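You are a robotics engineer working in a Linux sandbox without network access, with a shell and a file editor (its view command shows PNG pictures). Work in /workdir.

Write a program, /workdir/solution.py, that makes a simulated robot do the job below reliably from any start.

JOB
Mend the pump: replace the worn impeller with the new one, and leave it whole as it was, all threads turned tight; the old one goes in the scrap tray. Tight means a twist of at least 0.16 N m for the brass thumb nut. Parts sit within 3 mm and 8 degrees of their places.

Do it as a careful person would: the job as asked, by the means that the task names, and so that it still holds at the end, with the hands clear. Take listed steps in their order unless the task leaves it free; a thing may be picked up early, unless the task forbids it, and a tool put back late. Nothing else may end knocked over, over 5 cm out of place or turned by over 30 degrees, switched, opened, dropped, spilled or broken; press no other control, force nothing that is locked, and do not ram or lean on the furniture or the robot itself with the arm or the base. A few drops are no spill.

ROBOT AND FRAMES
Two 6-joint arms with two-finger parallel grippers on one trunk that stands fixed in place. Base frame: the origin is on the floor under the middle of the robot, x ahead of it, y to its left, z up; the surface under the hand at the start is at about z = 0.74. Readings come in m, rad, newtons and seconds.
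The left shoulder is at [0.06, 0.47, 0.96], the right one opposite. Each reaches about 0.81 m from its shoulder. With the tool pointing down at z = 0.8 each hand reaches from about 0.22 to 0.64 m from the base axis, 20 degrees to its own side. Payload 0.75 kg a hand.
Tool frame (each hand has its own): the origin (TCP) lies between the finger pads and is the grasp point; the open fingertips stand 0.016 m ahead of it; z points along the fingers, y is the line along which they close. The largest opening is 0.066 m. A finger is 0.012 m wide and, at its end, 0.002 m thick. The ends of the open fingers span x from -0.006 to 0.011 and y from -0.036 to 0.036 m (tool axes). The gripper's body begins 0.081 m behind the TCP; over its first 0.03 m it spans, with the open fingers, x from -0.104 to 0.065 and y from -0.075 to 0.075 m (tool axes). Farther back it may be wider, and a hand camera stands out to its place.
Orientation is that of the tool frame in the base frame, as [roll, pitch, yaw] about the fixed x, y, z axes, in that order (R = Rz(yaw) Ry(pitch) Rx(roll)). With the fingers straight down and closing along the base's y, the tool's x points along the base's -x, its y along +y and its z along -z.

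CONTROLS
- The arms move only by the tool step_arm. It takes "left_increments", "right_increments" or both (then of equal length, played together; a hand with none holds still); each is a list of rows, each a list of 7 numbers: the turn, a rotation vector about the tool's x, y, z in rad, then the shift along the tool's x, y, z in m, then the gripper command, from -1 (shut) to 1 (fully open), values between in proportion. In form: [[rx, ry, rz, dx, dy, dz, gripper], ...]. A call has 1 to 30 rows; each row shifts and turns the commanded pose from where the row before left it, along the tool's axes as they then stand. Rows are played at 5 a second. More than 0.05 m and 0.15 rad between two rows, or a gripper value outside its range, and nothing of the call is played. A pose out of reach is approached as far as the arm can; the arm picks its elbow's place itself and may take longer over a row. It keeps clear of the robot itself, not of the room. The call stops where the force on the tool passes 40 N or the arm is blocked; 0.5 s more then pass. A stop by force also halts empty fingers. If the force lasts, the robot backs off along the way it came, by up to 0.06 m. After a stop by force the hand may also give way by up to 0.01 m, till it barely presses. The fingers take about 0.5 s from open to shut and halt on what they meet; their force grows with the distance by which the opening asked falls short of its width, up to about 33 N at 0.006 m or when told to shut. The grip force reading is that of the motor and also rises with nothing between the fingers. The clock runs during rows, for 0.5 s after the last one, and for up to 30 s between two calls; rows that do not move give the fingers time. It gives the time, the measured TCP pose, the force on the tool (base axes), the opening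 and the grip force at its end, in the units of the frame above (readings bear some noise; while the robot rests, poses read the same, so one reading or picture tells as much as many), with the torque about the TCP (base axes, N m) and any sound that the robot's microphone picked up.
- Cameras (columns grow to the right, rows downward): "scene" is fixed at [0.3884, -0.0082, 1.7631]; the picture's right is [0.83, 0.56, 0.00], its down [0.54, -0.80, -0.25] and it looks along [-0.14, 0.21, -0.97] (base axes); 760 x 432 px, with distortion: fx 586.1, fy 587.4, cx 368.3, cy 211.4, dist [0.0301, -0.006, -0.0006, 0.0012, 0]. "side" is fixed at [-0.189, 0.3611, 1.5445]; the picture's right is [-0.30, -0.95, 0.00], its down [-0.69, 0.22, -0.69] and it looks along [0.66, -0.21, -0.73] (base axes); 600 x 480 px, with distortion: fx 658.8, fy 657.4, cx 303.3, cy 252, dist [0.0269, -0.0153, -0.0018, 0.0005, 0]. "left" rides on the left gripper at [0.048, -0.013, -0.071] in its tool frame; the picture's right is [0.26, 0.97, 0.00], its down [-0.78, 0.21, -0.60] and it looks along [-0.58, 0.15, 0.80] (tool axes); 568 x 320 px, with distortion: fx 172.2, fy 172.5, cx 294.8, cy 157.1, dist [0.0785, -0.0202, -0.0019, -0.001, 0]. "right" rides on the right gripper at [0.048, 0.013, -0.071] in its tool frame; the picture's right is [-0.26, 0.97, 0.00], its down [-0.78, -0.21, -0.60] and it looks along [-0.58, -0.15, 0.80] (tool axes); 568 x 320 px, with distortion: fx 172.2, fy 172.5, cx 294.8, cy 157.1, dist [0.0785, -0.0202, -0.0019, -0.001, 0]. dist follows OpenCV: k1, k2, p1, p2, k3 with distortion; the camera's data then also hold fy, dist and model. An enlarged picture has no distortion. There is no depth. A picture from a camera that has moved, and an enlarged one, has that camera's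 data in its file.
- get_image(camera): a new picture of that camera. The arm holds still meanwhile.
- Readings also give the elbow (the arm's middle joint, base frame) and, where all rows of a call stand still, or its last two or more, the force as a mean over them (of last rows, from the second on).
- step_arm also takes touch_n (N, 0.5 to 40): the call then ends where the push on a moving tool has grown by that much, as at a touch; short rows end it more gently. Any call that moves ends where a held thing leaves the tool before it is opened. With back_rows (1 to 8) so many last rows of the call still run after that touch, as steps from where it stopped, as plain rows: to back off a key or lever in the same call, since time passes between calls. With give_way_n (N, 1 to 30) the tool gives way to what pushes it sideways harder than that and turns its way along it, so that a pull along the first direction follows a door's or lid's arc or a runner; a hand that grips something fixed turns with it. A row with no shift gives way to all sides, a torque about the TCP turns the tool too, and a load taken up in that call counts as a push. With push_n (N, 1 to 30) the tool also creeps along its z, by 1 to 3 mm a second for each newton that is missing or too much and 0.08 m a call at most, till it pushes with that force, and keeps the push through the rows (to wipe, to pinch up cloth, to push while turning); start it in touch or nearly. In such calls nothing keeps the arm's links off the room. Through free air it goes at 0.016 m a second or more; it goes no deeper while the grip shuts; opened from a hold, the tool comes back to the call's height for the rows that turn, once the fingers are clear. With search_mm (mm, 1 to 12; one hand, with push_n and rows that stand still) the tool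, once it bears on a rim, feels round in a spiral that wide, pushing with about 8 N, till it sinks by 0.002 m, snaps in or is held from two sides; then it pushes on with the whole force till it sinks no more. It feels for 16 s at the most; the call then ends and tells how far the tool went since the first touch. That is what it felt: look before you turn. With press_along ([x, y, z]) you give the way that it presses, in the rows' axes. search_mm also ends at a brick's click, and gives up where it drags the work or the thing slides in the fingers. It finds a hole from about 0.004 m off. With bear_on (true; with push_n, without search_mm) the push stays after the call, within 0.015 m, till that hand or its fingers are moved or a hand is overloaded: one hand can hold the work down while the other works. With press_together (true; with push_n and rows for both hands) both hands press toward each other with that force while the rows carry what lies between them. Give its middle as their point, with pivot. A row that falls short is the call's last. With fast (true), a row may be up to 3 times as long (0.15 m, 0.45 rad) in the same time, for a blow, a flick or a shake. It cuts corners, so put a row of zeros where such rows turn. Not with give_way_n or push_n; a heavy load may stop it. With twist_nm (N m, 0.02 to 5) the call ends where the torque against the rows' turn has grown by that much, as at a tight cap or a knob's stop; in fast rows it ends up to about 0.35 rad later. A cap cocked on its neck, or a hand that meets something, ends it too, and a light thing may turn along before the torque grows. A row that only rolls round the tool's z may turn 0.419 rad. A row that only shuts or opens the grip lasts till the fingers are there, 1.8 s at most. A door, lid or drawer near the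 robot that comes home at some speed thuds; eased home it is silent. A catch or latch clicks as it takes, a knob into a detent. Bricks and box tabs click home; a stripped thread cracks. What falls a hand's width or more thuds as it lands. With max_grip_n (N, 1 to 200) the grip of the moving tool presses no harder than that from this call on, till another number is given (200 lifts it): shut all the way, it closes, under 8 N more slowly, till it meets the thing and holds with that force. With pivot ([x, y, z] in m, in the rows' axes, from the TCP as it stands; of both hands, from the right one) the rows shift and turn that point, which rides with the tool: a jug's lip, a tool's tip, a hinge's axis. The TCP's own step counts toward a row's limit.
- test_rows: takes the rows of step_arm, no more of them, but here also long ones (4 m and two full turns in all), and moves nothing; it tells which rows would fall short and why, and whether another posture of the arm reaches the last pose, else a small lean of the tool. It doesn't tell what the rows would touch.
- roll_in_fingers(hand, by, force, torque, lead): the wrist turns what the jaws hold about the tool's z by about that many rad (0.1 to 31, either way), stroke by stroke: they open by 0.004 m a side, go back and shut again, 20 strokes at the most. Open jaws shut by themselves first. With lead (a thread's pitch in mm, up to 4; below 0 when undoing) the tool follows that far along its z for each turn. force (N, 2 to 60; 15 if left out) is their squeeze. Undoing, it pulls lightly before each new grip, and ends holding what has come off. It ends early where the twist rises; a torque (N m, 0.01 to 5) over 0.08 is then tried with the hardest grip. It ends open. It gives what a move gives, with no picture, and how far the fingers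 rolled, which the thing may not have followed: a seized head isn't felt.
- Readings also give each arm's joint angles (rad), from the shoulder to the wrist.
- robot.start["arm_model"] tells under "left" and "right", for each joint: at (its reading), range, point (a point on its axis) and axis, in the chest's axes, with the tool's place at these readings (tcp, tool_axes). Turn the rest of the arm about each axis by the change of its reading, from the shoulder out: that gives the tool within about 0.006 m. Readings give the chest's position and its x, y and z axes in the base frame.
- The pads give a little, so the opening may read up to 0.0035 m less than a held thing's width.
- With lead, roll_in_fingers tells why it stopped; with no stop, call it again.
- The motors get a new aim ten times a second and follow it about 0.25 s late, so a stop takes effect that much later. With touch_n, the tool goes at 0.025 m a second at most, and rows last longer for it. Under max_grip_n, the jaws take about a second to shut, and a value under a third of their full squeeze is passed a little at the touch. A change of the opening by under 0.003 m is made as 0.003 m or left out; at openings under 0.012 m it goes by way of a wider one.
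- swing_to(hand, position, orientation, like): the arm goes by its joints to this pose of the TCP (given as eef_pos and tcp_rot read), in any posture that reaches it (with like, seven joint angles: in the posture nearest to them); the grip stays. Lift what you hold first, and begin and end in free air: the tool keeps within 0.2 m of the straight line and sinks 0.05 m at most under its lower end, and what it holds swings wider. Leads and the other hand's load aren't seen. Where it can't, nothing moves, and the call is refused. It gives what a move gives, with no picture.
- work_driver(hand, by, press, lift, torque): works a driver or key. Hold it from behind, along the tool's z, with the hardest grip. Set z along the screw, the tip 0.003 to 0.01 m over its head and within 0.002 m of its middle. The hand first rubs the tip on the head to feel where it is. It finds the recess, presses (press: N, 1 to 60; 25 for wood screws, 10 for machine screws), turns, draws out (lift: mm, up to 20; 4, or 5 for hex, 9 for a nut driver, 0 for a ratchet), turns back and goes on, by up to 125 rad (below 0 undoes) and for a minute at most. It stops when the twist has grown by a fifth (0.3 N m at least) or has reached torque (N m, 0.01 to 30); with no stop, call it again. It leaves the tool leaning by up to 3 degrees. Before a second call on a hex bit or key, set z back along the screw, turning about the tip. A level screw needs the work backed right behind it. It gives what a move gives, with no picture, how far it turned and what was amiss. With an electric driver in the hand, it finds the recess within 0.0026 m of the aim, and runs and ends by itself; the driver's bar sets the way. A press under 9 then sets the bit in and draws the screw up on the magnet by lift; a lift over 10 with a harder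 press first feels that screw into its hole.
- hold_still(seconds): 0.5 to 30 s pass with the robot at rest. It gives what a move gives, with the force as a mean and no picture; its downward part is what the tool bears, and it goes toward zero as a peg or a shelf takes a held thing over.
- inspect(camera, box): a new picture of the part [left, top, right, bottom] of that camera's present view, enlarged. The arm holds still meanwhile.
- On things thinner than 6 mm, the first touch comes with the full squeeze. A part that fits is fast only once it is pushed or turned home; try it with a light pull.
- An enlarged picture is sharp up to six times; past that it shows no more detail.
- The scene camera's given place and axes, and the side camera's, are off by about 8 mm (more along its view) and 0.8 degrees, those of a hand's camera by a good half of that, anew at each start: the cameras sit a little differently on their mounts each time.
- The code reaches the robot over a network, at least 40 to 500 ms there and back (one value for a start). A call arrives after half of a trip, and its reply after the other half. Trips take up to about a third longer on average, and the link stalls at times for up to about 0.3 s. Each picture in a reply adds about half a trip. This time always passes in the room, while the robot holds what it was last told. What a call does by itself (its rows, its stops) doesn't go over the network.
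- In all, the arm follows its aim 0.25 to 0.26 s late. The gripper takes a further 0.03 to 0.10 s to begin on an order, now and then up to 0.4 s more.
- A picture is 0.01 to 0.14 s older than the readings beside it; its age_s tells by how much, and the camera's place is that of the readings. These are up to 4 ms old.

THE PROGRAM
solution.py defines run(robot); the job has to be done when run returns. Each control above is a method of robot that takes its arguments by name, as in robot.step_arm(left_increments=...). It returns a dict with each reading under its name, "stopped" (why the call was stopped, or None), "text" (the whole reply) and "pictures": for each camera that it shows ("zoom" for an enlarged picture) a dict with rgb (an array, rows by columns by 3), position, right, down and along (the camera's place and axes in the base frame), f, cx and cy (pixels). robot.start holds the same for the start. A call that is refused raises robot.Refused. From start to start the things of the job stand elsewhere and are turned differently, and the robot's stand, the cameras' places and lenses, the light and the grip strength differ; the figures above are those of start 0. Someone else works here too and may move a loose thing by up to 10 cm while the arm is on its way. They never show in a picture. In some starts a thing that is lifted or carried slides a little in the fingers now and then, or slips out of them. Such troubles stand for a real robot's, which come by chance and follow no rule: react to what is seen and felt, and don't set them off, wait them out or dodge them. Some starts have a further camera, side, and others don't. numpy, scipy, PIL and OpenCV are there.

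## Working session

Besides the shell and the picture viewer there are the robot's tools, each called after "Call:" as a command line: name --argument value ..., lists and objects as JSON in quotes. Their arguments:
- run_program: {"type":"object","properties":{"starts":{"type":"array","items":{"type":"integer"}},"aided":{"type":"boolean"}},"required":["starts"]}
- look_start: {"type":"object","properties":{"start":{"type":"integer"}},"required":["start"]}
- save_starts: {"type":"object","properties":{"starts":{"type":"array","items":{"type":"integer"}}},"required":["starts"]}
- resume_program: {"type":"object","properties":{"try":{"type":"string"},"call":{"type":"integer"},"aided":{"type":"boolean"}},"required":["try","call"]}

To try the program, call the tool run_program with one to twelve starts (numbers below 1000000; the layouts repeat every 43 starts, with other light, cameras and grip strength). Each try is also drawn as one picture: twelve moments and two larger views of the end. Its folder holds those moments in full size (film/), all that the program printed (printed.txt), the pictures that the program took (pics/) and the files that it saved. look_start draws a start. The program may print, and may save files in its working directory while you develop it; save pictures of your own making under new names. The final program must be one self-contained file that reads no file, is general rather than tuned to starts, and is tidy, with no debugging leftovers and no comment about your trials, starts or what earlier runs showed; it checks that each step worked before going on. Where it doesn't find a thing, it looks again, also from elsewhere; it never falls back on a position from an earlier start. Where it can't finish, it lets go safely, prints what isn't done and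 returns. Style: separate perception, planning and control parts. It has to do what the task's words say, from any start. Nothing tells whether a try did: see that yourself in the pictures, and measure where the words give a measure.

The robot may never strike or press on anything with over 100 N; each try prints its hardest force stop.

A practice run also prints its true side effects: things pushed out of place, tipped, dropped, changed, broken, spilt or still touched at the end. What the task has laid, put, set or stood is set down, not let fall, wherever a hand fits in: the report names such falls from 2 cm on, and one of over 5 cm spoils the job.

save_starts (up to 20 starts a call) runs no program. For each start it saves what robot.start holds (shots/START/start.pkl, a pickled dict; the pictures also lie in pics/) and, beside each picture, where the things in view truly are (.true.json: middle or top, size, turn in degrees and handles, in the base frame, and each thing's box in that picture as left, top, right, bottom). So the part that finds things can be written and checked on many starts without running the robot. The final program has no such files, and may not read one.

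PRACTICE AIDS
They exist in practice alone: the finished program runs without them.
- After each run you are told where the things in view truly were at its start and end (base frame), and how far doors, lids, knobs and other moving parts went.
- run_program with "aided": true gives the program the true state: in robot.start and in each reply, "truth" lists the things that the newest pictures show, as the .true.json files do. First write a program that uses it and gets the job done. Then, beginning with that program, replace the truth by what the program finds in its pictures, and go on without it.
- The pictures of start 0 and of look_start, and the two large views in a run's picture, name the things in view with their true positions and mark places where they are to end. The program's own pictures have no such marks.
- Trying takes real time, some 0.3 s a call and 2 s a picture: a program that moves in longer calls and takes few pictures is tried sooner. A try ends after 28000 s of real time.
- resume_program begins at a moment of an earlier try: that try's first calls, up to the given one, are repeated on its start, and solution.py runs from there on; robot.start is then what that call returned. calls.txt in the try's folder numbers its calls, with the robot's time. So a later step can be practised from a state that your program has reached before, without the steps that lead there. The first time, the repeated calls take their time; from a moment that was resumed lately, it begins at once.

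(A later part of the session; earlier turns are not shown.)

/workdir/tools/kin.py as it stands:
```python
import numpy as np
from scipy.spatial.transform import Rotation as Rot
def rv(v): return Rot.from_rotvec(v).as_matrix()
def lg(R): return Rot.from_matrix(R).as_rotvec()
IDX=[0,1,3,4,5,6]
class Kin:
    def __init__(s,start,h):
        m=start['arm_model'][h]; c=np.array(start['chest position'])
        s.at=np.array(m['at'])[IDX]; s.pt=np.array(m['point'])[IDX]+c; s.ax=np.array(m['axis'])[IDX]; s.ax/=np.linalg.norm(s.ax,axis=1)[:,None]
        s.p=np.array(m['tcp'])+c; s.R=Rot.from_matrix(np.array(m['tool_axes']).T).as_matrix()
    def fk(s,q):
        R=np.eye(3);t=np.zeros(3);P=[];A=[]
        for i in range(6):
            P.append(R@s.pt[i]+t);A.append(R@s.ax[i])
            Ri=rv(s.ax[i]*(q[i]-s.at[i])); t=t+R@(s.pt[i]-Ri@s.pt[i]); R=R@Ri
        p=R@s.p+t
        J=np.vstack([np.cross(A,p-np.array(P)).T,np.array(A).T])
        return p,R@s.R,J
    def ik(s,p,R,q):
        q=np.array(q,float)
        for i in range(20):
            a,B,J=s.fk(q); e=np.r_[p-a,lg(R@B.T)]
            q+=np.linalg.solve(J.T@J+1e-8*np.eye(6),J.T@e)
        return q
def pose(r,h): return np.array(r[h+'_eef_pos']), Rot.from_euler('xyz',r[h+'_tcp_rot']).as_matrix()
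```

```bash
cd /workdir && cat src/parts.py src/find.py src/kin.py
```

```text
from fit import *

# ---------------------------------------------------------------------------
# Perception: the parts. Each stands on its own origin with z up; the pump's
# origin is the middle of its flange's top face, with the spout toward -x.
# ---------------------------------------------------------------------------

FLANGE_HEIGHT = 104 * MM
STUDS = [polar(52 * MM, angle * DEG) for angle in (0, 115, -115)]
EAR_HEIGHT = 8 * MM
NUT_HEIGHT = 33 * MM
COVER_HEIGHT = 56 * MM


def mm(*values):
    return np.array(values, float) * MM


def nut_shape():
    nut = Shape()
    nut.ring(11.6 * MM, NUT_HEIGHT, tag="head")
    nut.ring(3 * MM, NUT_HEIGHT, tag="bore")
    nut.ring(11.6 * MM, 21.1 * MM, tag="neck")
    nut.ring(6.7 * MM, 0, tag="foot")
    nut.rod(mm(0, 0, 0), mm(0, 0, 21), 6.7 * MM, "shank")
    nut.drum(mm((11.6, 21.1), (11.6, 33)))
    nut.drum(mm((6.7, 0), (6.7, 22)))
    return nut


def cover_shape():
    cover = Shape()
    dome = mm((39.9, 0), (39.95, 19.9), (36, 26), (16, 29))
    for radius, height in dome[:3]:
        cover.ring(radius, height, tag="dome")
    cover.drum(dome)
    cover.ring(11.3 * MM, COVER_HEIGHT, tag="inlet")
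    cover.ring(16.1 * MM, 55 * MM, tag="inlet")
    cover.drum(mm((16.1, 20), (16.1, 55), (15, 56)))
    for stud in STUDS:
        cover.ring(10.4 * MM, EAR_HEIGHT, stud, "ear")
        cover.ring(10.4 * MM, 0, stud, "ear")
        cover.drum(mm((10.4, 0), (10.4, 8)), stud)
        cover.solid(mm(*[(x, y, z) for x in (36, 48) for y in (-7, 7) for z in (0, 8)]) @ rot_z(np.arctan2(stud[1], stud[0])).T)
    angles = np.linspace(0, 2 * np.pi, 48, endpoint=False)
    mouth = mm(*[(-72, 8.65 * np.cos(a), 12.2 + 8.65 * np.sin(a)) for a in angles])
    cover.curve(mouth, np.roll(mouth, 1, axis=0) - np.roll(mouth, -1, axis=0), "spout")
    cover.rod(mm(-41, 0, 12.2), mm(-72, 0, 12.2), 8.65 * MM, "spout")
    cover.solid(np.vstack([mouth[::2], mouth[::2] * [0, 1, 1]]))
    return cover


def body_shape():
    body = Shape()
    body.ring(62.9 * MM, -1.1 * MM, tag="flange")
    body.ring(62.9 * MM, -10.2 * MM, tag="flange")
    body.drum(mm((62, 0), (62.9, -1.1), (62.9, -10.2)))
    body.drum(mm((48, -10), (48, -100)))
    body.block(mm(-68, -27, -75), mm(0, 27, -28))
    body.polygon(mm((64.8, 64.8, -99.5), (-64.8, 64.8, -99.5), (-64.8, -64.8, -99.5), (64.8, -64.8, -99.5)), "plate")
    return body


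def finger_shape(opening):
    """Both fingers in the tool's frame."""
    fingers = Shape()
    for side in (-1, 1):
        def at(*corners):
            return (mm(*corners) + [0, opening / 2, 0]) * [1, side, 1]
        tip_near, tip_far, heel, back_tip, back = at((8.3, 0, 15.8), (-1.23, 0, 15.8), (-10.36, 2.45, -10),
                                                     (8.82, 2.76, 14), (14.76, 15.19, -15))
        fingers.line(tip_near, tip_far, "tip")
        fingers.line(tip_far, heel, "tip")
        fingers.line(back_tip, back, "tip")
        fingers.solid(at((8.4, 0, 15.8), (-1.23, 0, 15.8), (8.4, 1.9, 15.8), (-1.23, 1.9, 15.8),
                         (19.4, 5, -37.5), (19.4, 24.8, -37.5), (-20, 5, -37.5), (-20, 24.8, -37.5)))
        fingers.solid(at(*[(x, y, z) for y in (5.5, 32) for x, z in
                           ((19, -36), (27, -40), (32.5, -48), (32.5, -56), (26, -62), (-27, -62), (-20, -36))]))
    return fingers


NUT, COVER, BODY = nut_shape(), cover_shape(), body_shape()
from parts import *

# ---------------------------------------------------------------------------
# Perception: finding a shape whose place is only roughly known
# ---------------------------------------------------------------------------


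class EdgeMap:
    """For each of eight directions, how near each pixel lies to an edge that faces that way."""

    WAYS = 8

    def __init__(self, view, slack):
        self.view = view
        across = cv2.Sobel(view.smooth, cv2.CV_32F, 1, 0, scale=1 / 8)
        downward = cv2.Sobel(view.smooth, cv2.CV_32F, 0, 1, scale=1 / 8)
        xx, xy, yy = [(a * b).sum(axis=2) for a, b in ((across, across), (across, downward), (downward, downward))]
        facing = 0.5 * np.arctan2(2 * xy, xx - yy)
        slope = np.sqrt(xx + yy) / (0.5 + np.minimum(view.smooth[..., 0], 60) / 100)
        strength = slope ** 3 / (slope ** 3 + 1.3 ** 3)
        size = 2 * int(round(slack)) + 1
        layers = []
        for way in range(self.WAYS):
            layer = strength * np.cos(facing - np.pi * way / self.WAYS) ** 8
            layer = cv2.dilate(layer.astype(np.float32), cv2.getStructuringElement(cv2.MORPH_ELLIPSE, (size, size)))
            layers.append(cv2.GaussianBlur(layer, (0, 0), 0.4 + slack / 2))
        layers = np.array(layers)
        self.layers = layers - 0.5 * np.roll(layers, self.WAYS // 2, axis=0)

    def scores(self, shape, pose, shifts, count=160, others=()):
        """How well the shape's edges are met with the shape at this pose plus each of the shifts."""
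        view = self.view
        eye = apply(inverse(pose), view.pose[:3, 3])
        points, tangents, _ = shape.edges_from(eye)
        seen = ~shape.hides(eye, points)
        points, tangents = apply(pose, points[seen]), tangents[seen] @ pose[:3, :3].T
        for other, other_pose, margin in others:
            into = inverse(other_pose)
            seen = ~other.hides(apply(into, view.pose[:3, 3]), apply(into, points), margin)
            points, tangents = points[seen], tangents[seen]
        total = np.zeros(len(shifts))
        chosen = np.unique(np.linspace(0, len(points) - 1, min(count, len(points))).astype(int))
        for point, tangent in zip(points[chosen], tangents[chosen]):
            along = view.project(point + 1e-4 * tangent) - view.project(point)
            way = int(round(np.arctan2(along[0], -along[1]) / np.pi * self.WAYS)) % self.WAYS
            pixels = view.project(point + shifts)
            inside = view.inside(pixels)
            columns, rows = np.rint(pixels[inside]).astype(int).T
            total[inside] += self.layers[way, rows, columns]
        return total / max(len(chosen), 1)


def level_grid(reach, step):
    """Horizontal shifts that cover a disc."""
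    line = np.arange(-reach, reach + step / 2, step)
    shifts = np.array([(x, y, 0) for x in line for y in line])
    return shifts[np.linalg.norm(shifts, axis=1) <= reach + 1e-9]


def pixel_size(view, point):
    return apply(inverse(view.pose), point)[2] / view.focal[0]


def search(view, shape, guess, reach, step, turns=(0,), others=(), keep=1):
    """The best places for a shape on the guess's level, within reach of it: (score, pose), best first."""
    edges = EdgeMap(view, 0.5 * step / pixel_size(view, guess[:3, 3]))
    shifts = level_grid(reach, step)
    poses = [nudged(guess, np.r_[0, 0, 0, 0, 0, turn]) for turn in turns]
    scores = np.array([edges.scores(shape, pose, shifts, others=others) for pose in poses])
    best, found = scores.max(axis=0), []
    for _ in range(keep):
        at = best.argmax()
        found.append((best[at], shifted(poses[scores[:, at].argmax()], shifts[at])))
        best[np.linalg.norm(shifts - shifts[at], axis=1) < 4 * step] = -1
    return found
from geom import *

# ---------------------------------------------------------------------------
# Planning: the arm's kinematics and their calibration
# ---------------------------------------------------------------------------

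MOVING_JOINTS = [0, 1, 3, 4, 5, 6]


class Chain:
    """The arm as its motors report it: waist, shoulder, elbow and a spherical wrist."""

    def __init__(self, start, side):
        model = start["arm_model"][side]
        points = np.array(model["point"])[MOVING_JOINTS]
        at = np.array(model["at"])[MOVING_JOINTS]
        self.limits = np.array(model["range"])[MOVING_JOINTS]
        self.shoulder = points[1] + np.round(start["chest position"], 3)
        upper, fore = points[2] - points[1], points[4] - points[2]
        self.upper, self.fore, self.hand = length(upper), length(fore), length(model["tcp"] - points[4])
        self.crank = at[2] - np.arccos(unit(upper) @ unit(fore))
        mirror = np.sign(model["axis"][0][2])
        self.signs = np.array([mirror, 1, 1, mirror, 1, mirror])

    def links(self, joints):
        """The elbow, the wrist and the tool's pose."""
        waist, shoulder, elbow, roll, pitch, spin = joints * self.signs
        heading = rot_z(waist)
        elbow_at = self.shoulder + heading @ rot([0, shoulder + self.crank, 0]) @ UP * self.upper
        forearm = heading @ rot([0, shoulder + elbow, 0])
        wrist_at = elbow_at + forearm[:, 2] * self.fore
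        axes = forearm @ rot_z(roll) @ rot([0, pitch, 0]) @ rot_z(spin)
        return elbow_at, wrist_at, pose_of(wrist_at + axes[:, 2] * self.hand, axes)

    def forward(self, joints):
        return self.links(joints)[2]

    def inverse(self, pose):
        """Joint angles with the elbow up; a pose out of reach gives the stretched arm."""
        wrist = pose[:3, 3] - pose[:3, 2] * self.hand - self.shoulder
        waist = np.arctan2(wrist[1], wrist[0])
        cosine = (wrist @ wrist - self.upper ** 2 - self.fore ** 2) / (2 * self.upper * self.fore)
        bend = np.arccos(np.clip(cosine, -1, 1))
        raised = np.arctan2(self.fore * np.sin(bend), self.upper + self.fore * np.cos(bend))
        shoulder = np.arctan2(np.hypot(wrist[0], wrist[1]), wrist[2]) - raised - self.crank
        elbow = bend + self.crank
        rest = (rot_z(waist) @ rot([0, shoulder + elbow, 0])).T @ pose[:3, :3]
        roll, pitch = np.arctan2(rest[1, 2], rest[0, 2]), np.arccos(np.clip(rest[2, 2], -1, 1))
        return np.array([waist, shoulder, elbow, roll, pitch, np.arctan2(rest[2, 1], -rest[2, 0])]) * self.signs


class Calibration:
    """Where the tool truly is: offsets of the joints, of the arm's stand and of the camera on the hand."""

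    JOINT_DOUBT = np.array([0.02, 0.02, 0.02, 0.06, 0.05, 0.03])
    STAND_DOUBT = np.array([0.012, 0.012, 0.006, 0.01, 0.01, 0.02])
    SIGHT_NOISE = np.array([0.25 * MM] * 3 + [0.12 * DEG] * 3)

    def __init__(self, chain, mount):
        self.chain = chain
        self.first_mount, self.mount_doubt = mount, np.array([4 * MM] * 3 + [0.5 * DEG] * 3)
        self.sightings = []
        self.set_values(np.zeros(18))

    def set_values(self, values):
        self.values = values
        self.offsets = values[:6]
        self.stand = nudged(pose_of(self.chain.shoulder), values[6:12]) @ pose_of(-self.chain.shoulder)
        self.mount = nudged(self.first_mount, values[12:])

    def set_mount(self, mount):
        self.first_mount, self.mount_doubt = mount, np.array([0.15 * MM] * 3 + [0.12 * DEG] * 3)
        self.set_values(np.r_[self.values[:12], np.zeros(6)])

    def tool(self, joints):
        return self.stand @ self.chain.forward(joints + self.offsets)

    def camera(self, joints):
        return self.tool(joints) @ self.mount

    def joints(self, pose):
        return self.chain.inverse(inverse(self.stand) @ pose) - self.offsets

    def add_sighting(self, joints, landmark, seen, information):
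        """The landmark, whose true pose is known, was seen at a pose in the camera's frame."""
        spread = np.linalg.inv(information) + np.diag(self.SIGHT_NOISE ** 2)
        self.sightings.append((joints, landmark, seen, np.linalg.cholesky(np.linalg.inv(spread)).T))
        self.solve()

    def misfit(self, values):
        self.set_values(values)
        misses = [weight @ twist_between(landmark, self.camera(joints) @ seen)
                  for joints, landmark, seen, weight in self.sightings]
        softened = [miss / (1 + miss @ miss / 36) ** 0.25 for miss in misses]
        return np.concatenate(softened + [values / np.r_[self.JOINT_DOUBT, self.STAND_DOUBT, self.mount_doubt]])

    def solve(self):
        self.set_values(least_squares(self.misfit, self.values, x_scale=1e-3, max_nfev=30).x)
```

```bash
cd /workdir && cat src/arm.py tools/explib.py
```

```text
from find import *
from kin import *

# ---------------------------------------------------------------------------
# Control: one arm with its gripper and camera
# ---------------------------------------------------------------------------

FULL_OPENING = 66 * MM


def take_view(robot, camera, lens, points=None):
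    """A new picture; with points, enlarged to the part of the lens's view that holds them."""
    if points is None:
        reply = robot.get_image(camera=camera)
    else:
        size = np.array([lens.width, lens.height])
        pixels = np.clip(lens.project(points), 0, size)
        low, high = pixels.min(axis=0), pixels.max(axis=0)
        span = size * np.clip(((high - low) / size).max(), 1 / 6, 1)
        corner = np.clip((low + high - span) / 2, 0, size - span)
        reply = robot.inspect(camera=camera, box=[int(edge) for edge in np.r_[corner, corner + span]])
    return View(next(iter(reply["pictures"].values())), lens.pose)


def ball(centre, radius):
    """Points that outline a ball."""
    ways = np.array([(x, y, z) for x in (-1, 0, 1) for y in (-1, 0, 1) for z in (-1, 0, 1)])
    return centre + radius * unit(ways)


class Arm:
    """Poses are true poses of the tool; joints are as the motors report them, aim as they are commanded."""

    def __init__(self, robot, side):
        self.robot, self.side = robot, side
        self.chain = Chain(robot.start, side)
        self.read(robot.start)
        self.lens = View(robot.start["pictures"][side])
        self.read_mount = inverse(self.chain.forward(self.joints)) @ self.lens.given_pose
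        self.calibration = Calibration(self.chain, self.read_mount)
        self.aim = self.joints + np.mean(self.friction(self.joints), axis=0)
        self.asked_opening = FULL_OPENING

    def read(self, reply):
        angles = reply[self.side + "_tcp_rot"]
        pose = pose_of(reply[self.side + "_eef_pos"], Rotation.from_euler("xyz", angles).as_matrix())
        self.joints = self.chain.inverse(pose)
        self.opening = reply[self.side + "_grip_width"]
        self.reply = reply
        return reply

    @property
    def pose(self):
        return self.calibration.tool(self.joints)

    def friction(self, joints):
        """How far each joint's aim must lead before the joint moves: (downward, upward)."""
        reach = length(self.chain.forward(joints)[:2, 3] - self.chain.shoulder[:2])
        half = np.array([3.1, 8 + 24 * reach, 6.3, 2.2, 3.6, 2.2]) * 1e-3
        sag = np.array([0, -35 * reach, -3, 0, 0, 0]) * 1e-3
        return sag - half, sag + half

    def play(self, aims, **options):
        """Send aims for the joints as rows; a stop ends the series."""
        steps = []
        for before, after in zip([self.aim] + list(aims), aims):
            twist = twist_between(self.chain.forward(before), self.chain.forward(after))
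            count = int(max(length(twist[:3]) / 0.045, length(twist[3:]) / 0.145)) + 1
            poses = [self.chain.forward(before + (after - before) * k / count) for k in range(count + 1)]
            steps += [inverse(first) @ second for first, second in zip(poses, poses[1:])]
        grip = float(np.clip(2 * self.asked_opening / FULL_OPENING - 1, -1, 1))
        rows = [[*map(float, rot_vector(step[:3, :3])), *map(float, step[:3, 3]), grip] for step in steps]
        for first in range(0, len(rows), 30):
            self.read(self.robot.step_arm(**{self.side + "_increments": rows[first:first + 30]}, **options))
            if self.reply["stopped"]:
                self.aim = self.joints + np.mean(self.friction(self.joints), axis=0)
                return self.reply["stopped"]
        self.aim = np.array(aims[-1])
        return None

    def follow(self, path, free=True, **options):
        """Go through a list of joint positions, leading each joint by its friction."""
        start, before, lead, aims = self.joints, self.joints, self.aim - self.joints, []
        heading = np.zeros(6)
        for joints in path:
            low, high = self.friction(joints)
            step = joints - before
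            heading = np.where(np.abs(step) > 1e-4, np.sign(step), heading)
            lead = np.where(heading > 0, np.maximum(high, lead), np.where(heading < 0, np.minimum(low, lead), lead))
            aims.append(joints + lead)
            before = joints
        stopped = self.play(aims + aims[-1:] * 2, **options)
        if free and not stopped:
            sliding = heading * (self.joints - (path[-3] if len(path) > 2 else start)) > 3e-3
            self.aim += 0.6 * sliding * (self.joints + np.where(heading > 0, high, low) - self.aim)
        return stopped

    def line_to(self, pose, step=0.02):
        """Joint positions that carry the tool along a straight line."""
        start = self.pose
        twist = twist_between(start, pose)
        count = int(np.ceil(max(length(twist[:3]) / step, length(twist[3:]) / 0.12, 1)))
        return [self.calibration.joints(nudged(start, twist * (k + 1) / count)) for k in range(count)]

    def sweep_to(self, joints):
        """Joint positions on the straight way in joint space."""
        count = int(np.ceil(max(np.abs(joints - self.joints) @ [4.5, 4.5, 4, 2, 2, 0.7] * 4,
                                np.abs(joints - self.joints).sum() / 0.13, 1)))
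        return [self.joints + (joints - self.joints) * (k + 1) / count for k in range(count)]

    def move(self, pose, step=0.02, **options):
        return self.follow(self.line_to(pose, step), **options)

    def settle(self, pose, tolerance=0.5 * MM, height=1.0 * MM, tries=25):
        """Friction makes the joints land a little off: nudge the fewest of them until the tool is there."""
        scale = np.array([tolerance, tolerance, height, 0.7 * DEG, 0.7 * DEG, 0.7 * DEG])
        for _ in range(tries):
            miss = twist_between(self.pose, pose) / scale
            if max(length(miss[:2]), abs(miss[2]), length(miss[3:5]), abs(miss[5])) < 1:
                return True
            effect = np.column_stack([twist_between(self.pose, self.calibration.tool(self.joints + 1e-5 * joint))
                                      for joint in np.eye(6)]) / 1e-5 / scale[:, None]
            plans = []
            for pattern in range(1, 64):
                chosen = np.array([pattern >> joint & 1 for joint in range(6)], bool)
                change = np.linalg.lstsq(effect * chosen, miss, rcond=None)[0] * chosen
                scatter = np.sum((effect * chosen * 1.2e-3) ** 2)
                plans.append((np.sum((effect @ change - miss) ** 2) + scatter, pattern, change))
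            self.follow([self.joints + min(plans)[2]])
        return False

    def grip(self, opening, force=None):
        self.asked_opening = opening
        self.play([self.aim] * 2, **({} if force is None else {"max_grip_n": force}))

    def look(self, points=None):
        """A picture of the hand's camera, enlarged to the given points of the world."""
        self.lens.pose = self.calibration.camera(self.joints)
        view = take_view(self.robot, self.side, self.lens, points)
        view.joints = self.chain.inverse(view.given_pose @ inverse(self.read_mount))
        view.pose = self.calibration.camera(view.joints)
        return view
import pickle
np.set_printoptions(suppress=True,linewidth=200,precision=4)
LOG=[]; TXT=open('log.txt','w')
def say(*a): print(*a,file=TXT,flush=True)
def down(yaw,lean=0,heading=0): return rot(rot_z(heading)@[0,-lean,0])@rot_z(yaw)@np.diag([-1.,1,-1])
def truth(r,name): return [t for t in r['truth'] if t['name']==name]
def keep(view,tag,**k):
    LOG.append(dict(tag=tag,rgb=view.rgb,focal=view.focal,centre=view.centre,dist=view.dist,pose=view.pose,given=view.given_pose,joints=getattr(view,'joints',None),**k)); return view
def dump(**k): pickle.dump(dict(log=LOG,**k),open('log.pkl','wb'))
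def tw(a,b): t=twist_between(a,b); return np.r_[t[:3]*1e3,t[3:]/DEG].round(2)
def state(a,tag=''):
    r=a.reply; s=a.side
    say(tag,'t',r['t'],'pos',(a.pose[:3,3]*1e3).round(1),'lead',((a.aim-a.joints)*1e3).round(0),'spin %.3f'%a.joints[5],'F',r[s+'_ft_force'],'T',r[s+'_torque'],'w',r[s+'_grip_width'],'ff',r[s+'_finger_force'],r['stopped'] or '')
def extra(a):
    say('   |',' / '.join(l for l in a.reply['text'].split('\n') if not l.startswith(('left_','right_','chest','t:','left joints','right joints'))))
PUMP=BODY.joined(COVER)
for st in STUDS: PUMP=PUMP.joined(NUT,pose_of(st+[0,0,EAR_HEIGHT]))
def hand_eye(a):
    views,shapes=[],[]
    for w in (66,44,20):
        a.grip(w*MM); v=a.look(apply(a.pose,mm((0,-52,15),(0,52,15),(15,0,-15),(-10,0,20)))); v.pose=np.eye(4); views.append(v); shapes.append(finger_shape(a.opening)); keep(v,'fing',w=a.opening)
    f=fit_shape(views,shapes,inverse(a.read_mount),[4*MM]*3+[.6*DEG]*3,reach=24)
    say('handeye',f.support,tw(a.read_mount,inverse(f.pose)))
    a.calibration.set_mount(inverse(f.pose)); a.grip(FULL_OPENING)
def sight(a,pump,shape=None,first=False,tag='cal'):
    shape=shape or PUMP
    v=a.look(ball(pump[:3,3]+[0,0,.01],.11 if first else .075))
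    others=[(finger_shape(a.opening),a.calibration.tool(v.joints),1.5*MM)]
    g=pump
    if first: sc,g=search(v,shape,pump,.045,.003,others=others)[0]
    f=fit_shape([v],shape,g,[8*MM]*3+[4*DEG]*3,others,reach=20 if len(a.calibration.sightings)<3 else 10)
    keep(v,tag,fit=f.pose,w=a.opening,tool=a.calibration.tool(v.joints))
    say('sight',round(f.support,2),f.count,tw(pump,f.pose))
    if f.support>.55: a.calibration.add_sighting(v.joints,pump,inverse(v.pose)@f.pose,f.information)
def calibrate(a,pump):
    c=pump[:3,3]; h=np.arctan2(*(c-a.chain.shoulder)[1::-1])
    first=True
    for back,side,up,yaw,lean in ((0,0,.16,0,0),(.01,0,.13,1.2,0),(0,0,.12,2.2,0),(.05,0,.12,0,.3),(0,0,.12,-1.2,0),(0,0,.11,-2.2,0)):
        R=down(h+yaw,lean,h); p=c+[0,0,up]+rot_z(h)@[-back-.02,side,0]-rot_z(h+yaw)@[.03,0,0]
        a.follow(a.sweep_to(a.calibration.joints(pose_of(p,R)))); sight(a,pump,first=first); first=False
    say('cal',a.calibration.values*1e3)
def true_pump(r):
    t=truth(r,'worn impeller')[0]; return pose_of([*t['centre'][:2],.844],rot_z((truth(r,'black pump cover')[0]['yaw']+90)*DEG))
def tt(a,cam='side'):
    r=a.robot.get_image(camera=cam); say('   truth',[(t['name'][:9],t['centre'],t.get('yaw'),t.get('tilt')) for t in r['truth'] if 'nut' in t['name'] or 'cover' in t['name'] or 'imp' in t['name']]); return r
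def held(a): return apply(a.pose,ball(mm(0,0,20),32*MM))
def relax(a):
    lo,hi=a.friction(a.joints); a.play([a.joints+(lo+hi)/2]*2)
def spin(a,to,step=.4,**k):
    n=max(1,int(np.ceil(abs(to-a.aim[5])/step))); aims=[np.r_[a.aim[:5],a.aim[5]+(to-a.aim[5])*(i+1)/n] for i in range(n)]
    return a.play(aims+aims[-1:],**k)
def setup(robot):
    L,R=Arm(robot,'left'),Arm(robot,'right')
    pump=true_pump(robot.start); c=pump[:3,3]
    R.follow(R.sweep_to(R.chain.inverse(pose_of([0.25,-0.45,1.05],down(0.)))))
    a=L; h=np.arctan2(*(c-a.chain.shoulder)[1::-1])
    a.follow(a.sweep_to(a.chain.inverse(pose_of([0.34,0.40,.98],down(0.))))); state(a)
    hand_eye(a); calibrate(a,pump)
    return L,R,pump,h
def tool_at(a,p,spin_,lean=0):
    h=np.arctan2(*(p-a.chain.shoulder)[1::-1]); T=pose_of(p,down(h,lean,h)); q=a.calibration.joints(T)
    return T@pose_of(rotation=rot_z((spin_-q[5])*a.chain.signs[5]))
def turn_about(a,centre,angle,step=.1,**k):
    """turn the aim about a vertical axis"""
    lead=a.aim-a.calibration.joints(a.planned); n=max(1,int(np.ceil(abs(angle)/step))); aims=[]
    for i in range(n):
        T=pose_of(centre)@pose_of(rotation=rot_z(angle*(i+1)/n))@pose_of(-centre)@a.planned; aims.append(a.calibration.joints(T)+lead)
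    a.planned=T; return a.play(aims+aims[-1:]*2,**k)
def nut_truth(a,p):
    r=a.robot.inspect(camera=a.side,box=[200,80,400,220]); t=[t for t in r['truth'] if 'nut' in t['name'] and length(np.array(t['centre'][:2])-p[:2])<.02]
    keep(View(r['pictures']['zoom']),'nt')
    return (t[0]['centre'][2],t[0]['yaw'],t[0]['tilt']) if t else None
def about(T,centre,angle,rise=0): return pose_of(centre+[0,0,rise])@pose_of(rotation=rot_z(angle))@pose_of(-centre)@T
def arc(a,T,centre,angle,rise=0,free=True):
    n=int(np.ceil(abs(angle)/.135)); return a.follow([a.calibration.joints(about(T,centre,angle*(i+1)/n,rise*(i+1)/n)) for i in range(n)],free=free)
def grasp_pose(p,yaw,lean=0): return pose_of(p,down(yaw,lean,yaw))@pose_of([-3.6*MM,0,-15.8*MM+abs(np.tan(lean))*4.7*MM])
def head(a,p): return np.arctan2(*(p-a.chain.shoulder)[1::-1])
def go(a,T): 
    st=a.follow(a.sweep_to(a.calibration.joints(T)))
    if st: say('STOP',st)
def come_down(a,T,tol=.6*MM):
    a.move(shifted(T,[0,0,.02])); a.settle(shifted(T,[0,0,.02]),1*MM,2*MM); a.move(T,.005); ok=a.settle(T,tol); relax(a); return ok
def unscrew(a,top,pump):
    h=head(a,top); y=h+2.75; y+=wrap(yaw_of(pump)+22.5*DEG-y,45*DEG); 
    if y>h+2.95: y-=45*DEG
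    S=315*DEG
    if y-S<h-2.95: S-=45*DEG
    T=grasp_pose(top-[0,0,11*MM],y-S); go(a,shifted(T,[0,0,.06])); a.grip(.032); come_down(a,T); turned=0
    for i in range(12):
        a.grip(0,60); w=a.opening; rise=S/2/np.pi*1.25*MM*(turned<34); st=arc(a,a.pose,top,S,rise,False); turned+=S; state(a,'turned %.1f w0 %.1f'%(turned/2/np.pi,w*1e3))
        if turned>6*2*np.pi:
            z=a.pose[2,3]; a.move(shifted(a.pose,[0,0,.010]),.005,free=False); state(a,'pull')
            if a.pose[2,3]>z+.005: break
        relax(a); a.grip(.032); T=shifted(T,[0,0,rise]); arc(a,about(T,top,S),top,-S); a.settle(T,.8*MM); relax(a)
    a.move(shifted(a.pose,[0,0,.012]),.005); a.move(shifted(a.pose,[0,0,.05])); state(a,'lifted')
def inhand(a,shape,guess,tag,r=32*MM,c=(0,0,0.02)):
    v=a.look(ball(apply(a.pose@guess,c),r)); T=a.calibration.tool(v.joints)
    f=fit_shape([v],shape,T@guess,[3*MM]*3+[5*DEG,5*DEG,5*DEG],[(finger_shape(a.opening),T,1*MM)],reach=16)
    keep(v,tag,fit=f.pose,tool=T,w=a.opening); say('inhand',round(f.support,2),f.count,tw(T@guess,f.pose),np.sqrt(np.diag(np.linalg.inv(f.information)))*[1e3,1e3,1e3,57,57,57]); return inverse(T)@f.pose
def set_down(a,G,p):
    """G: part in tool"""
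    h=head(a,p); R=down(h); R=rot(np.cross(R@G[:3,2],UP))@R; T=pose_of(p-R@G[:3,3],R)
    go(a,pose_of([*T[:2,3],.98],R)); a.move(shifted(T,[0,0,.02])); a.settle(shifted(T,[0,0,.006]),2*MM); state(a,'above %.1f'%(T[2,3]*1e3))
    for i in range(4):
        a.move(shifted(T,[0,0,.003-.002*i]),free=False); state(a,'down')
    relax(a); a.grip(a.opening+.014); keep(a.look(held(a)),'released'); a.move(shifted(a.pose,[0,0,.03]),.01); a.move(pose_of([*T[:2,3],.98],R))

def run(robot):
    try: main(robot)
    finally: dump(**KEEP)
KEEP={}
def revive(robot):
    now=robot.start; robot.start=dict(STATE['start'],pictures={k:dict(p,rgb=np.zeros(p['shape'],np.uint8)) for k,p in STATE['lens'].items()})
    a=Arm(robot,'left'); a.read_mount=STATE['read_mount']; a.calibration.set_mount(STATE['mount']); a.calibration.set_values(STATE['cal']); a.aim=STATE['aim']
    a.asked_opening=STATE.get('asked',FULL_OPENING); a.read(robot.hold_still(seconds=.5)); return a
def store(a,**k): KEEP.update(cal=a.calibration.values,mount=a.calibration.first_mount,aim=a.aim,read_mount=a.read_mount,asked=a.asked_opening,**k)
```

```bash
cd /workdir && cat tools/bundle.py tools/vis.py tools/showlog.py tools/resume.py tools/build.py tools/truth.py tools/plot.py tools/mont.py; cat tmp/e7.py; echo ------; cat tmp/e8.py; echo -----; cat tmp/g7.py; ls runs/016_start7; tail -5 runs/016_start7/calls.txt
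```

```text
from vis import *
from fit import *
def bundle(groups,make,dims,free,iters=6,sigma=1.0,doubt=[.02]*3+[.1]*3,reach0=5,verbose=True):
    """groups: list of dict(views=[(view,arg)], pose, others). make(dims,arg)->Shape. dims in mm. One pose per group."""
    dims=dict(dims)
    for it in range(iters):
        spread=max(1.0,reach0/2/1.5**it)
        n=len(free); H=np.eye(n)/3.0**2; b=np.zeros(n); back=[]; cache={}
        def shapes(arg):
            if arg not in cache: cache[arg]=[make(dims,arg)]+[make({**dims,k:dims[k]+1e-4},arg) for k in free]
            return cache[arg]
        rms=[];sup=[]
        for g in groups:
            Hp=np.diag(1/np.array(g.get('doubt',doubt))**2); bp=Hp@twist_between(g['pose'],g.get('prior',g['pose'])); Hpd=np.zeros((6,n))
            for v,arg in g['views']:
                SS=shapes(arg); s=EdgeSearch(v,SS[0],g['pose'],g.get('others',()),2*spread+2)
                if not len(s.points): continue
                eye=apply(inverse(g['pose']),v.pose[:3,3]); miss,w,hit=s.match(g['pose'],spread); Jp=s.jacobian(g['pose'])
                Jd=[]
                for S in SS[1:]:
                    P=S.edges_from(eye)[0]
                    Jd.append(np.sum((v.project(apply(g['pose'],P[s.kept]))-s.pixels)*s.normals,1)/1e-4 if len(P)==len(s.kept) else np.zeros(len(miss)))
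                Jd=np.array(Jd).T.reshape(len(miss),n); w=w/sigma**2
                Hp+=(Jp.T*w)@Jp; bp+=(Jp.T*w)@miss; Hpd+=(Jp.T*w)@Jd; H+=(Jd.T*w)@Jd; b+=(Jd.T*w)@miss
                rms.append(np.sqrt((w*miss**2).sum()/w.sum())); sup.append(hit.mean())
            Hi=np.linalg.inv(Hp); H-=Hpd.T@Hi@Hpd; b-=Hpd.T@Hi@bp; back.append((Hi,bp,Hpd))
        d=np.linalg.solve(H,b)*1.3
        for g,(Hi,bp,Hpd) in zip(groups,back): g['pose']=nudged(g['pose'],Hi@(bp*1.3-Hpd@d))
        for k,x in zip(free,d): dims[k]+=x
    sd=np.sqrt(np.diag(np.linalg.inv(H)))
    if verbose: print('rms',round(np.mean(rms),3),'support',round(np.mean(sup),3),', '.join(f'{k}={dims[k]:.2f}({s:.2f})' for k,s in zip(free,sd)))
    return dims
import sys,json,cv2,numpy as np,pickle
sys.path[:0]=['/workdir/src','/workdir/tools']
np.set_printoptions(suppress=True,linewidth=200,precision=4)
from mont import mont
def loadpic(path):
    d=json.load(open(path[:-4]+'.json')); d['rgb']=cv2.imread(path)[:,:,::-1]; return d
def draw(view,fits,scale=2,gamma=0.7,k=0):
    from geom import apply
    im=((view.rgb[:,:,::-1]/255.)**gamma*255).astype(np.uint8)
    im=cv2.resize(im,None,fx=scale,fy=scale,interpolation=cv2.INTER_CUBIC)
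    for f in fits:
        for s in f.searches:
            if s.view is not view: continue
            px=view.project(apply(f.pose,s.points)); w=s.match(f.pose,1.5)[2]
            for p,ww in zip(px,w):
                x,y=((p+.5)*scale-.5); 
                cv2.circle(im,(int(x*16),int(y*16)),14,(0,255,0) if ww>.3 else (0,0,255),-1,cv2.LINE_AA,4)
    return im
def logview(e):
    from fit import View
    from geom import pose_of
    G=e['given']; v=View(dict(rgb=e['rgb'],f=e['focal'][0],fy=e['focal'][1],cx=e['centre'][0]+.5,cy=e['centre'][1]+.5,dist=e['dist'],position=G[:3,3],right=G[:3,0],down=G[:3,1],along=G[:3,2]),e['pose']); v.joints=e['joints']; return v
def loadlog(run): return pickle.load(open(f'/workdir/runs/{run}/log.pkl','rb'))
def rectify(v,pose,z,half,res):
    from geom import apply
    g=np.arange(-half,half,res); X,Y=np.meshgrid(g,-g); P=apply(pose,np.stack([X,Y,0*X+z],-1)); im=v.sample(v.rgb[:,:,::-1].copy(),v.project(P))
    for t in np.arange(-int(half/.005),int(half/.005)+1)*.005:
        k=int(round((t+half)/res)); 
        if k<len(g): im[k,::6]=(255,0,0) if t else (0,0,255); im[::6,k]=(255,0,0) if t else (0,0,255)
    return im
import sys; sys.path[:0]=['/workdir/src','/workdir/tools']
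from vis import *
run=sys.argv[1]; cols=int(sys.argv[2]); scale=float(sys.argv[3]); tags=sys.argv[4:]
L=pickle.load(open(f'/workdir/runs/{run}/log.pkl','rb'))['log']
def ok(i,e): return any((e['tag']==t) or (t.isdigit() and int(t)==i) for t in tags) if tags else True
E=[(i,e) for i,e in enumerate(L) if 'rgb' in e and ok(i,e)]
mont([((e['rgb'][:,:,::-1]/255.)**.7*255).astype(np.uint8) for i,e in E],cols,'/workdir/tmp/m.png',scale,[f"{i} {e['tag']}" for i,e in E])
"""resume.py RUN : writes tmp/state.py with the arm state saved by that run"""
import sys,pickle,base64
d=pickle.load(open(f'/workdir/runs/{sys.argv[1]}/log.pkl','rb')); d.pop('log')
st=pickle.load(open(f'/workdir/shots/{sys.argv[1].split("start")[1]}/start.pkl','rb'))
lens={k:{a:b for a,b in p.items() if a!='rgb'}|{'shape':p['rgb'].shape} for k,p in st['pictures'].items()}
d['start']={k:v for k,v in st.items() if k!='pictures'}; d['lens']=lens
open('/workdir/tmp/state.py','w').write('import base64\nSTATE=pickle.loads(base64.b64decode(%r))\n'%base64.b64encode(pickle.dumps(d)))
import sys,re
mods=sys.argv[1:]
out=[]
for m in mods:
    s=open(m if m.endswith('.py') else f'/workdir/src/{m}.py').read()
    s=re.sub(r'(?m)^from (geom|fit|parts|find|kin|arm|plan|see|job|world) import \*\n','',s).strip('\n')
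    out.append(s)
open('/workdir/solution.py','w').write('\n\n\n'.join(out)+'\n')
import json,glob,pickle,numpy as np
def things(s):
    out={}
    for f in sorted(glob.glob(f'/workdir/shots/{s}/pics/*.true.json')):
        for t in json.load(open(f))['things']:
            k=t['name']
            if 'nut' in k:
                l=out.setdefault('nuts',[])
                if not any(np.allclose(u['centre'],t['centre'],atol=.002) for u in l): l.append(t)
            else: out[k]=t
    return out
def start(s): return pickle.load(open(f'/workdir/shots/{s}/start.pkl','rb'))
import cv2,numpy as np
COL=[(200,0,0),(0,150,0),(0,0,220),(0,150,200),(160,0,160),(90,90,90)]
def scatter(series,xr,yr,title='',size=(380,280),grid=10):
    W,H=size; im=np.full((H,W,3),255,np.uint8)
    X=lambda x:int((x-xr[0])/(xr[1]-xr[0])*W); Y=lambda y:int(H-(y-yr[0])/(yr[1]-yr[0])*H)
    for g in np.arange(np.ceil(xr[0]/grid)*grid,xr[1],grid): cv2.line(im,(X(g),0),(X(g),H),(0,0,0) if abs(g)<1e-9 else (225,225,225))
    for g in np.arange(np.ceil(yr[0]/grid)*grid,yr[1],grid): cv2.line(im,(0,Y(g)),(W,Y(g)),(0,0,0) if abs(g)<1e-9 else (225,225,225))
    for k,(x,y) in enumerate(series):
        for a,b in zip(x,y): cv2.circle(im,(X(a),Y(b)),2,COL[k%6],-1)
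    cv2.rectangle(im,(0,0),(W-1,H-1),(0,0,0)); cv2.putText(im,title,(4,14),0,.45,(0,0,0),1); return im
import sys, cv2, numpy as np
def mont(ims, cols, out, scale=1.0, labels=None):
    ims=[cv2.imread(i) if isinstance(i,str) else i for i in ims]
    ims=[cv2.resize(i,None,fx=scale,fy=scale,interpolation=cv2.INTER_AREA if scale<1 else cv2.INTER_CUBIC) if scale!=1 else i for i in ims]
    h=max(i.shape[0] for i in ims); w=max(i.shape[1] for i in ims)
    rows=(len(ims)+cols-1)//cols
    M=np.zeros((rows*h,cols*w,3),np.uint8)
    for k,i in enumerate(ims):
        r,c=divmod(k,cols); M[r*h:r*h+i.shape[0],c*w:c*w+i.shape[1]]=i
        if labels: cv2.putText(M,str(labels[k]),(c*w+3,r*h+16),0,0.55,(0,255,255),2)
    cv2.imwrite(out,M)
if __name__=='__main__':
    mont(sys.argv[4:],int(sys.argv[2]),sys.argv[1],float(sys.argv[3]),[s.split('/')[-1][:-4] for s in sys.argv[4:]])
def run(robot):
    rng=np.random.default_rng(0); D=[]
    L,R=Arm(robot,'left'),Arm(robot,'right')
    R.play(R.sweep_to(R.chain.inverse(pose_of([0.25,-0.45,1.05],down(0.)))))
    for a,p,lean in ((L,(.33,.5,.88),0),(L,(.48,.52,.90),0),(L,(.3,-.02,1.0),0),(R,(.5,-.6,.9),0),(R,(.62,-.7,.9),.35)):
        if a is R and lean==0: L.play(L.sweep_to(L.chain.inverse(pose_of([0.25,0.45,1.05],down(0.)))))
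        p=np.array(p); h=head(a,p); a.play(a.sweep_to(a.chain.inverse(pose_of([*p[:2],1.02],down(h,lean,h))))); q0=a.chain.inverse(pose_of(p,down(h,lean,h))); a.play(a.sweep_to(q0))
        for i in range(70):
            lo,hi=a.friction(a.joints); s=np.sign(rng.normal(size=6)*.015+(q0-a.joints))
            mode=i%2
            d=s*rng.uniform(0,.016 if mode else .035,6)
            aim=a.joints+d+np.where(s>0,hi,lo); n=1 if mode or i%4 else 4
            b=(a.aim.copy(),a.joints.copy())
            a.play([a.aim+(aim-a.aim)*(k+1)/n for k in range(n)]); q1=a.joints.copy(); r1=a.reply
            if i%3==0: a.play([a.aim]*3)
            D.append(dict(side=a.side,p=p,n=n,aim0=b[0],q0=b[1],aim=aim,q1=q1,q2=a.joints.copy(),wait=i%3==0,F=r1[a.side+'_ft_force'],st=r1['stopped']))
    pickle.dump(D,open('d.pkl','wb'))
------
def main(robot):
    a=revive(robot); pump=pose_of([.379,.1,.844]); c=pump[:3,3]; h=head(a,c); side=View(robot.start['pictures']['side'])
    T=grasp_pose(c+[0,0,.031-.011],0.); go(a,shifted(T,[0,0,.06])); a.grip(.028); come_down(a,T); G=inverse(a.pose)@shifted(pump,[0,0,.003])
    a.grip(0,60); state(a,'old'); keep(a.look(ball(c+[0,0,.018],.036)),'oldgrip',tool=a.pose,w=a.opening)
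    for i in range(3): a.move(shifted(a.pose,[0,0,.012]),.005); state(a,'lift'); tt(a)
    keep(a.look(ball(apply(a.pose@G,[0,0,.01]),.04)),'oldinhand',tool=a.pose,w=a.opening); keep(take_view(robot,'side',side,ball(c+[0,0,.03],.05)),'side')
    a.move(shifted(a.pose,[0,0,.06])); set_down(a,G,np.array([.52,.40,.74])); tt(a); a.grip(.066)
    for yaw,up,lean in ((0,.06,0),(1.5,.06,0),(2.8,.06,0),(-1.5,.06,0),(0,.065,.5),(0,.09,-.2)):
        go(a,pose_of(c+[0,0,up]-rot_z(h+yaw)@[.02,0,0],down(h+yaw,lean,h+yaw))); keep(a.look(ball(c,.07)),'bare',tool=a.pose,w=a.opening); keep(a.look(ball(c+[0,0,.012],.018)),'shaft',tool=a.pose,w=a.opening)
    n=np.array([.43,.262,.74]); h=head(a,n); go(a,pose_of(n+[0,0,.24],down(h)))
    for yaw,up,lean in ((0,.14,0),(0,.06,0),(.7,.06,0),(-.7,.06,0),(0,.06,.45),(0,.09,-.2)):
        go(a,pose_of(n+[0,0,up]-rot_z(h+yaw)@[.01,0,0],down(h+yaw,lean,h+yaw))); keep(a.look(ball(n+[0,0,.012],.036)),'new',tool=a.pose,w=a.opening)
    store(a)
-----
import sys; sys.path.insert(0,'/workdir/tools')
from bundle import *
from truth import *
exec(open('tools/explib.py').read())
np.set_printoptions(precision=2)
def make(d,arg):
    d={k:v*MM for k,v in d.items()}; S=Shape(); 
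    S.ring(d['fr'],d['fz'],tag='flange'); S.ring(d['fr2'],d['fz2']); S.drum([(d['fr'],d['fz']),(d['fr2'],d['fz2'])])
    S.ring(d['ir'],d['iz'],tag='in'); S.ring(d['or'],d['oz'],tag='out'); S.drum([(d['or'],0),(d['or'],d['oz'])]); S.ring(d['r4'],d['z4'])
    S.ring(d['r1'],0); S.ring(d['r2'],d['z2']); S.ring(d['r3'],d['z3']); S.drum([(d['r1'],0),(d['r2'],d['z2']),(d['r3'],d['z3']),(d['r4'],d['z4'])])
    for a in (0,d['a']*1e3,-d['a']*1e3):
        n=polar(.052,a*DEG)
        S.ring(d['nr'],d['nz'],n,'nut'); S.ring(d['hr'],d['nz'],n,'hole'); S.ring(d['nr'],d['nz2'],n); S.drum([(d['nr'],d['nz']),(d['nr'],d['nz2'])],n); S.drum([(d['sr'],0),(d['sr'],.03)],n); S.drum([(d['er'],0),(d['er'],d['ez'])],n)
        S.rod(n+[0,0,.008],n+[0,0,.029],d['sr']); S.ring(d['er'],d['ez'],n); S.ring(d['er'],0,n)
    S.rod([-.042,0,d['pz']],[-d['pl'],0,d['pz']],d['pr'])
    an=np.linspace(0,2*np.pi,40,endpoint=False); S.curve(np.c_[-d['pl']+0*an,d['pr']*np.cos(an),d['pz']+d['pr']*np.sin(an)],np.c_[0*an,-np.sin(an),np.cos(an)])
    S.solid([[x,d['pr']*np.cos(a),d['pz']+d['pr']*np.sin(a)] for x in(0,-d['pl']) for a in an[::2]])
    b=d['b']; S.polygon(np.array([[b,b,d['bz']],[-b,b,d['bz']],[-b,-b,d['bz']],[b,-b,d['bz']]])+[d['bx'],0,0])
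    S.drum([(.05,0),(.05,-.1)]); S.block([-.068,-.027,-.075],[0,.027,-.03])
    return S
dims={'fr':62.8,'fz':-.8,'fr2':62.8,'fz2':-10.2,'ir':11.2,'iz':56,'or':16,'oz':55.5,'r4':16,'z4':28.6,'r1':39.7,'r2':39.6,'z2':19.8,'r3':35.8,'z3':25.8,'a':115,'nr':11.5,'nz':41,'hr':3.3,'nz2':29.2,'sr':6.8,'er':10.2,'ez':8,'pz':12,'pl':72,'pr':8.7,'b':64.5,'bz':-100,'bx':0}
D=pickle.load(open('tmp/poses3.pkl','rb'))
G=[dict(views=[(View(e['pic'],np.eye(4)),0)],pose=inverse(C),e=e,run=r) for r,e,C,sup in D if sup>.6]
G+=[dict(views=[(View(loadpic(f),np.eye(4)),0)],pose=inverse(C)) for f,C in pickle.load(open('tmp/poses1.pkl','rb'))]
for r in(2,): dims=bundle(G,make,dims,[k for k in dims if k not in('nz','r4','z4','bx','a')],reach0=r,iters=8)
pickle.dump([(g['run'],g['e'],inverse(g['pose']),1) for g in G if 'e' in g],open('tmp/poses4.pkl','wb'))
S=make(dims,0)
mont([draw(g['views'][0][0],[Fit(g['pose'],None,[EdgeSearch(g['views'][0][0],S,g['pose'],(),4)])],1.5)[:700] for g in (G[2],G[-1])],2,'tmp/a.png')
calls.txt
film
film.png
log.pkl
log.txt
pics
printed.txt
solution.py
419 940.0 s inspect
420 944.7 s step_arm
421 944.9 s inspect
422 950.5 s step_arm
423 950.7 s inspect
```

```bash
cd /workdir && cat runs/016_start7/log.txt | cut -c1-260 | tail -50; python - <<'E'
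import pickle
for r in ('015_start7','016_start7'):
    d=pickle.load(open(f'runs/{r}/log.pkl','rb'))
    print(r,[ (i,e['tag']) for i,e in enumerate(d['log'])], [k for k in d if k!='log'])
E
```

```text
old t 850.3 pos [382.6 100.  879.5] lead [ -1. -18.  -4.   1.  -1.  -1.] spin 0.869 F [4.1, -5.9, 0.2] T [0.26, 0.23, 0.01] w 0.0175 ff 32.8 
lift t 852.1 pos [382.7  99.9 890.4] lead [ -0. -39.  -7.   0.   1.   2.] spin 0.866 F [0.7, -0.1, -8.2] T [-0.26, -0.29, 0.01] w 0.0175 ff 33.5 
   truth [('new impel', [0.43, 0.262, 0.754], -102.0, 0), ('black pum', [0.398, 0.414, 0.768], -49.0, 0), ('brass thu', [0.269, 0.277, 0.756], 160.0, 0), ('brass thu', [0.271, 0.339, 0.756], 171.0, 0), ('brass thu', [0.271, 0.397, 0.756], -176.0, 0), ('worn im
lift t 854.0 pos [383.2  99.9 902.7] lead [  1. -37. -11.  -0.   6.   2.] spin 0.866 F [0.7, -0.7, -7.3] T [-0.24, -0.23, -0.1] w 0.0175 ff 32.9 
   truth [('new impel', [0.43, 0.262, 0.754], -102.0, 0), ('black pum', [0.398, 0.414, 0.768], -49.0, 0), ('brass thu', [0.269, 0.277, 0.756], 160.0, 0), ('brass thu', [0.271, 0.339, 0.756], 171.0, 0), ('brass thu', [0.271, 0.397, 0.756], -176.0, 0), ('worn im
lift t 855.9 pos [382.5 100.4 915.3] lead [ -0. -36. -12.   1.   6.   1.] spin 0.867 F [0.3, -0.5, -7.8] T [-0.19, -0.26, 0.02] w 0.0175 ff 33.1 
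   truth [('new impel', [0.43, 0.262, 0.754], -102.0, 0), ('black pum', [0.398, 0.414, 0.768], -49.0, 0), ('brass thu', [0.269, 0.277, 0.756], 160.0, 0), ('brass thu', [0.271, 0.339, 0.756], 171.0, 0), ('brass thu', [0.271, 0.397, 0.756], -176.0, 0), ('worn im
above 772.4 t 872.9 pos [523.8 399.9 778.9] lead [  6. -37.   5.  -3.  -6.   2.] spin 0.020 F [15.1, -2.4, -5.6] T [0.02, 0.28, 0.04] w 0.0175 ff 33.5 
down t 874.1 pos [522.6 398.8 774.5] lead [ 2.  2.  2.  5. -4. -5.] spin 0.021 F [2.6, 0.5, 5.2] T [0.02, 0.31, 0.06] w 0.0175 ff 33.2 
down t 875.4 pos [523.2 399.8 774.3] lead [ -2.   6. -12.   3.  -3.   1.] spin 0.012 F [-12.0, 0.9, 5.4] T [0.17, 0.34, 0.03] w 0.0175 ff 32.9 
down t 876.7 pos [524.6 400.2 773.7] lead [  3.  11. -12.   2.  -3.  -1.] spin 0.021 F [-12.0, 3.1, 8.6] T [0.0, 0.5, 0.07] w 0.0175 ff 33.2 
down t 877.9 pos [524.9 400.3 773.4] lead [-1. 19.  4. -0. -6.  2.] spin 0.014 F [2.4, -1.3, 15.4] T [0.14, 0.54, 0.08] w 0.0175 ff 33.0 
   truth [('new impel', [0.43, 0.262, 0.754], -102.0, 0), ('black pum', [0.398, 0.414, 0.768], -49.0, 0), ('brass thu', [0.269, 0.277, 0.756], 160.0, 0), ('brass thu', [0.271, 0.339, 0.756], 171.0, 0), ('brass thu', [0.271, 0.397, 0.756], -176.0, 0), ('worn im
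015_start7 [(0, 'fing'), (1, 'fing'), (2, 'fing'), (3, 'cal'), (4, 'cal'), (5, 'cal'), (6, 'cal'), (7, 'cal'), (8, 'cal'), (9, 'nutinhand'), (10, 'released'), (11, 'nutinhand'), (12, 'released'), (13, 'nutinhand'), (14, 'released'), (15, 'nonuts'), (16, 'coverinhand'), (17, 'side'), (18, 'side'), (19, 'released'), (20, 'open'), (21, 'old'), (22, 'open'), (23, 'old'), (24, 'open'), (25, 'old'), (26, 'open'), (27, 'old'), (28, 'open'), (29, 'old'), (30, 'open'), (31, 'old')] ['cal', 'mount', 'aim', 'read_mount']
016_start7 [(0, 'oldgrip'), (1, 'oldinhand'), (2, 'side'), (3, 'released'), (4, 'bare'), (5, 'shaft'), (6, 'bare'), (7, 'shaft'), (8, 'bare'), (9, 'shaft'), (10, 'bare'), (11, 'shaft'), (12, 'bare'), (13, 'shaft'), (14, 'bare'), (15, 'shaft'), (16, 'new'), (17, 'new'), (18, 'new'), (19, 'new'), (20, 'new'), (21, 'new')] ['cal', 'mount', 'aim', 'read_mount', 'asked']
```

```bash
cd /workdir && python tools/showlog.py 016_start7 2 1.0 4 5 12 13 15 11 && cp tmp/m.png tmp/a.png && python tools/showlog.py 016_start7 2 1.0 0 1 16 17 20 21
```

```text
(no output)
```

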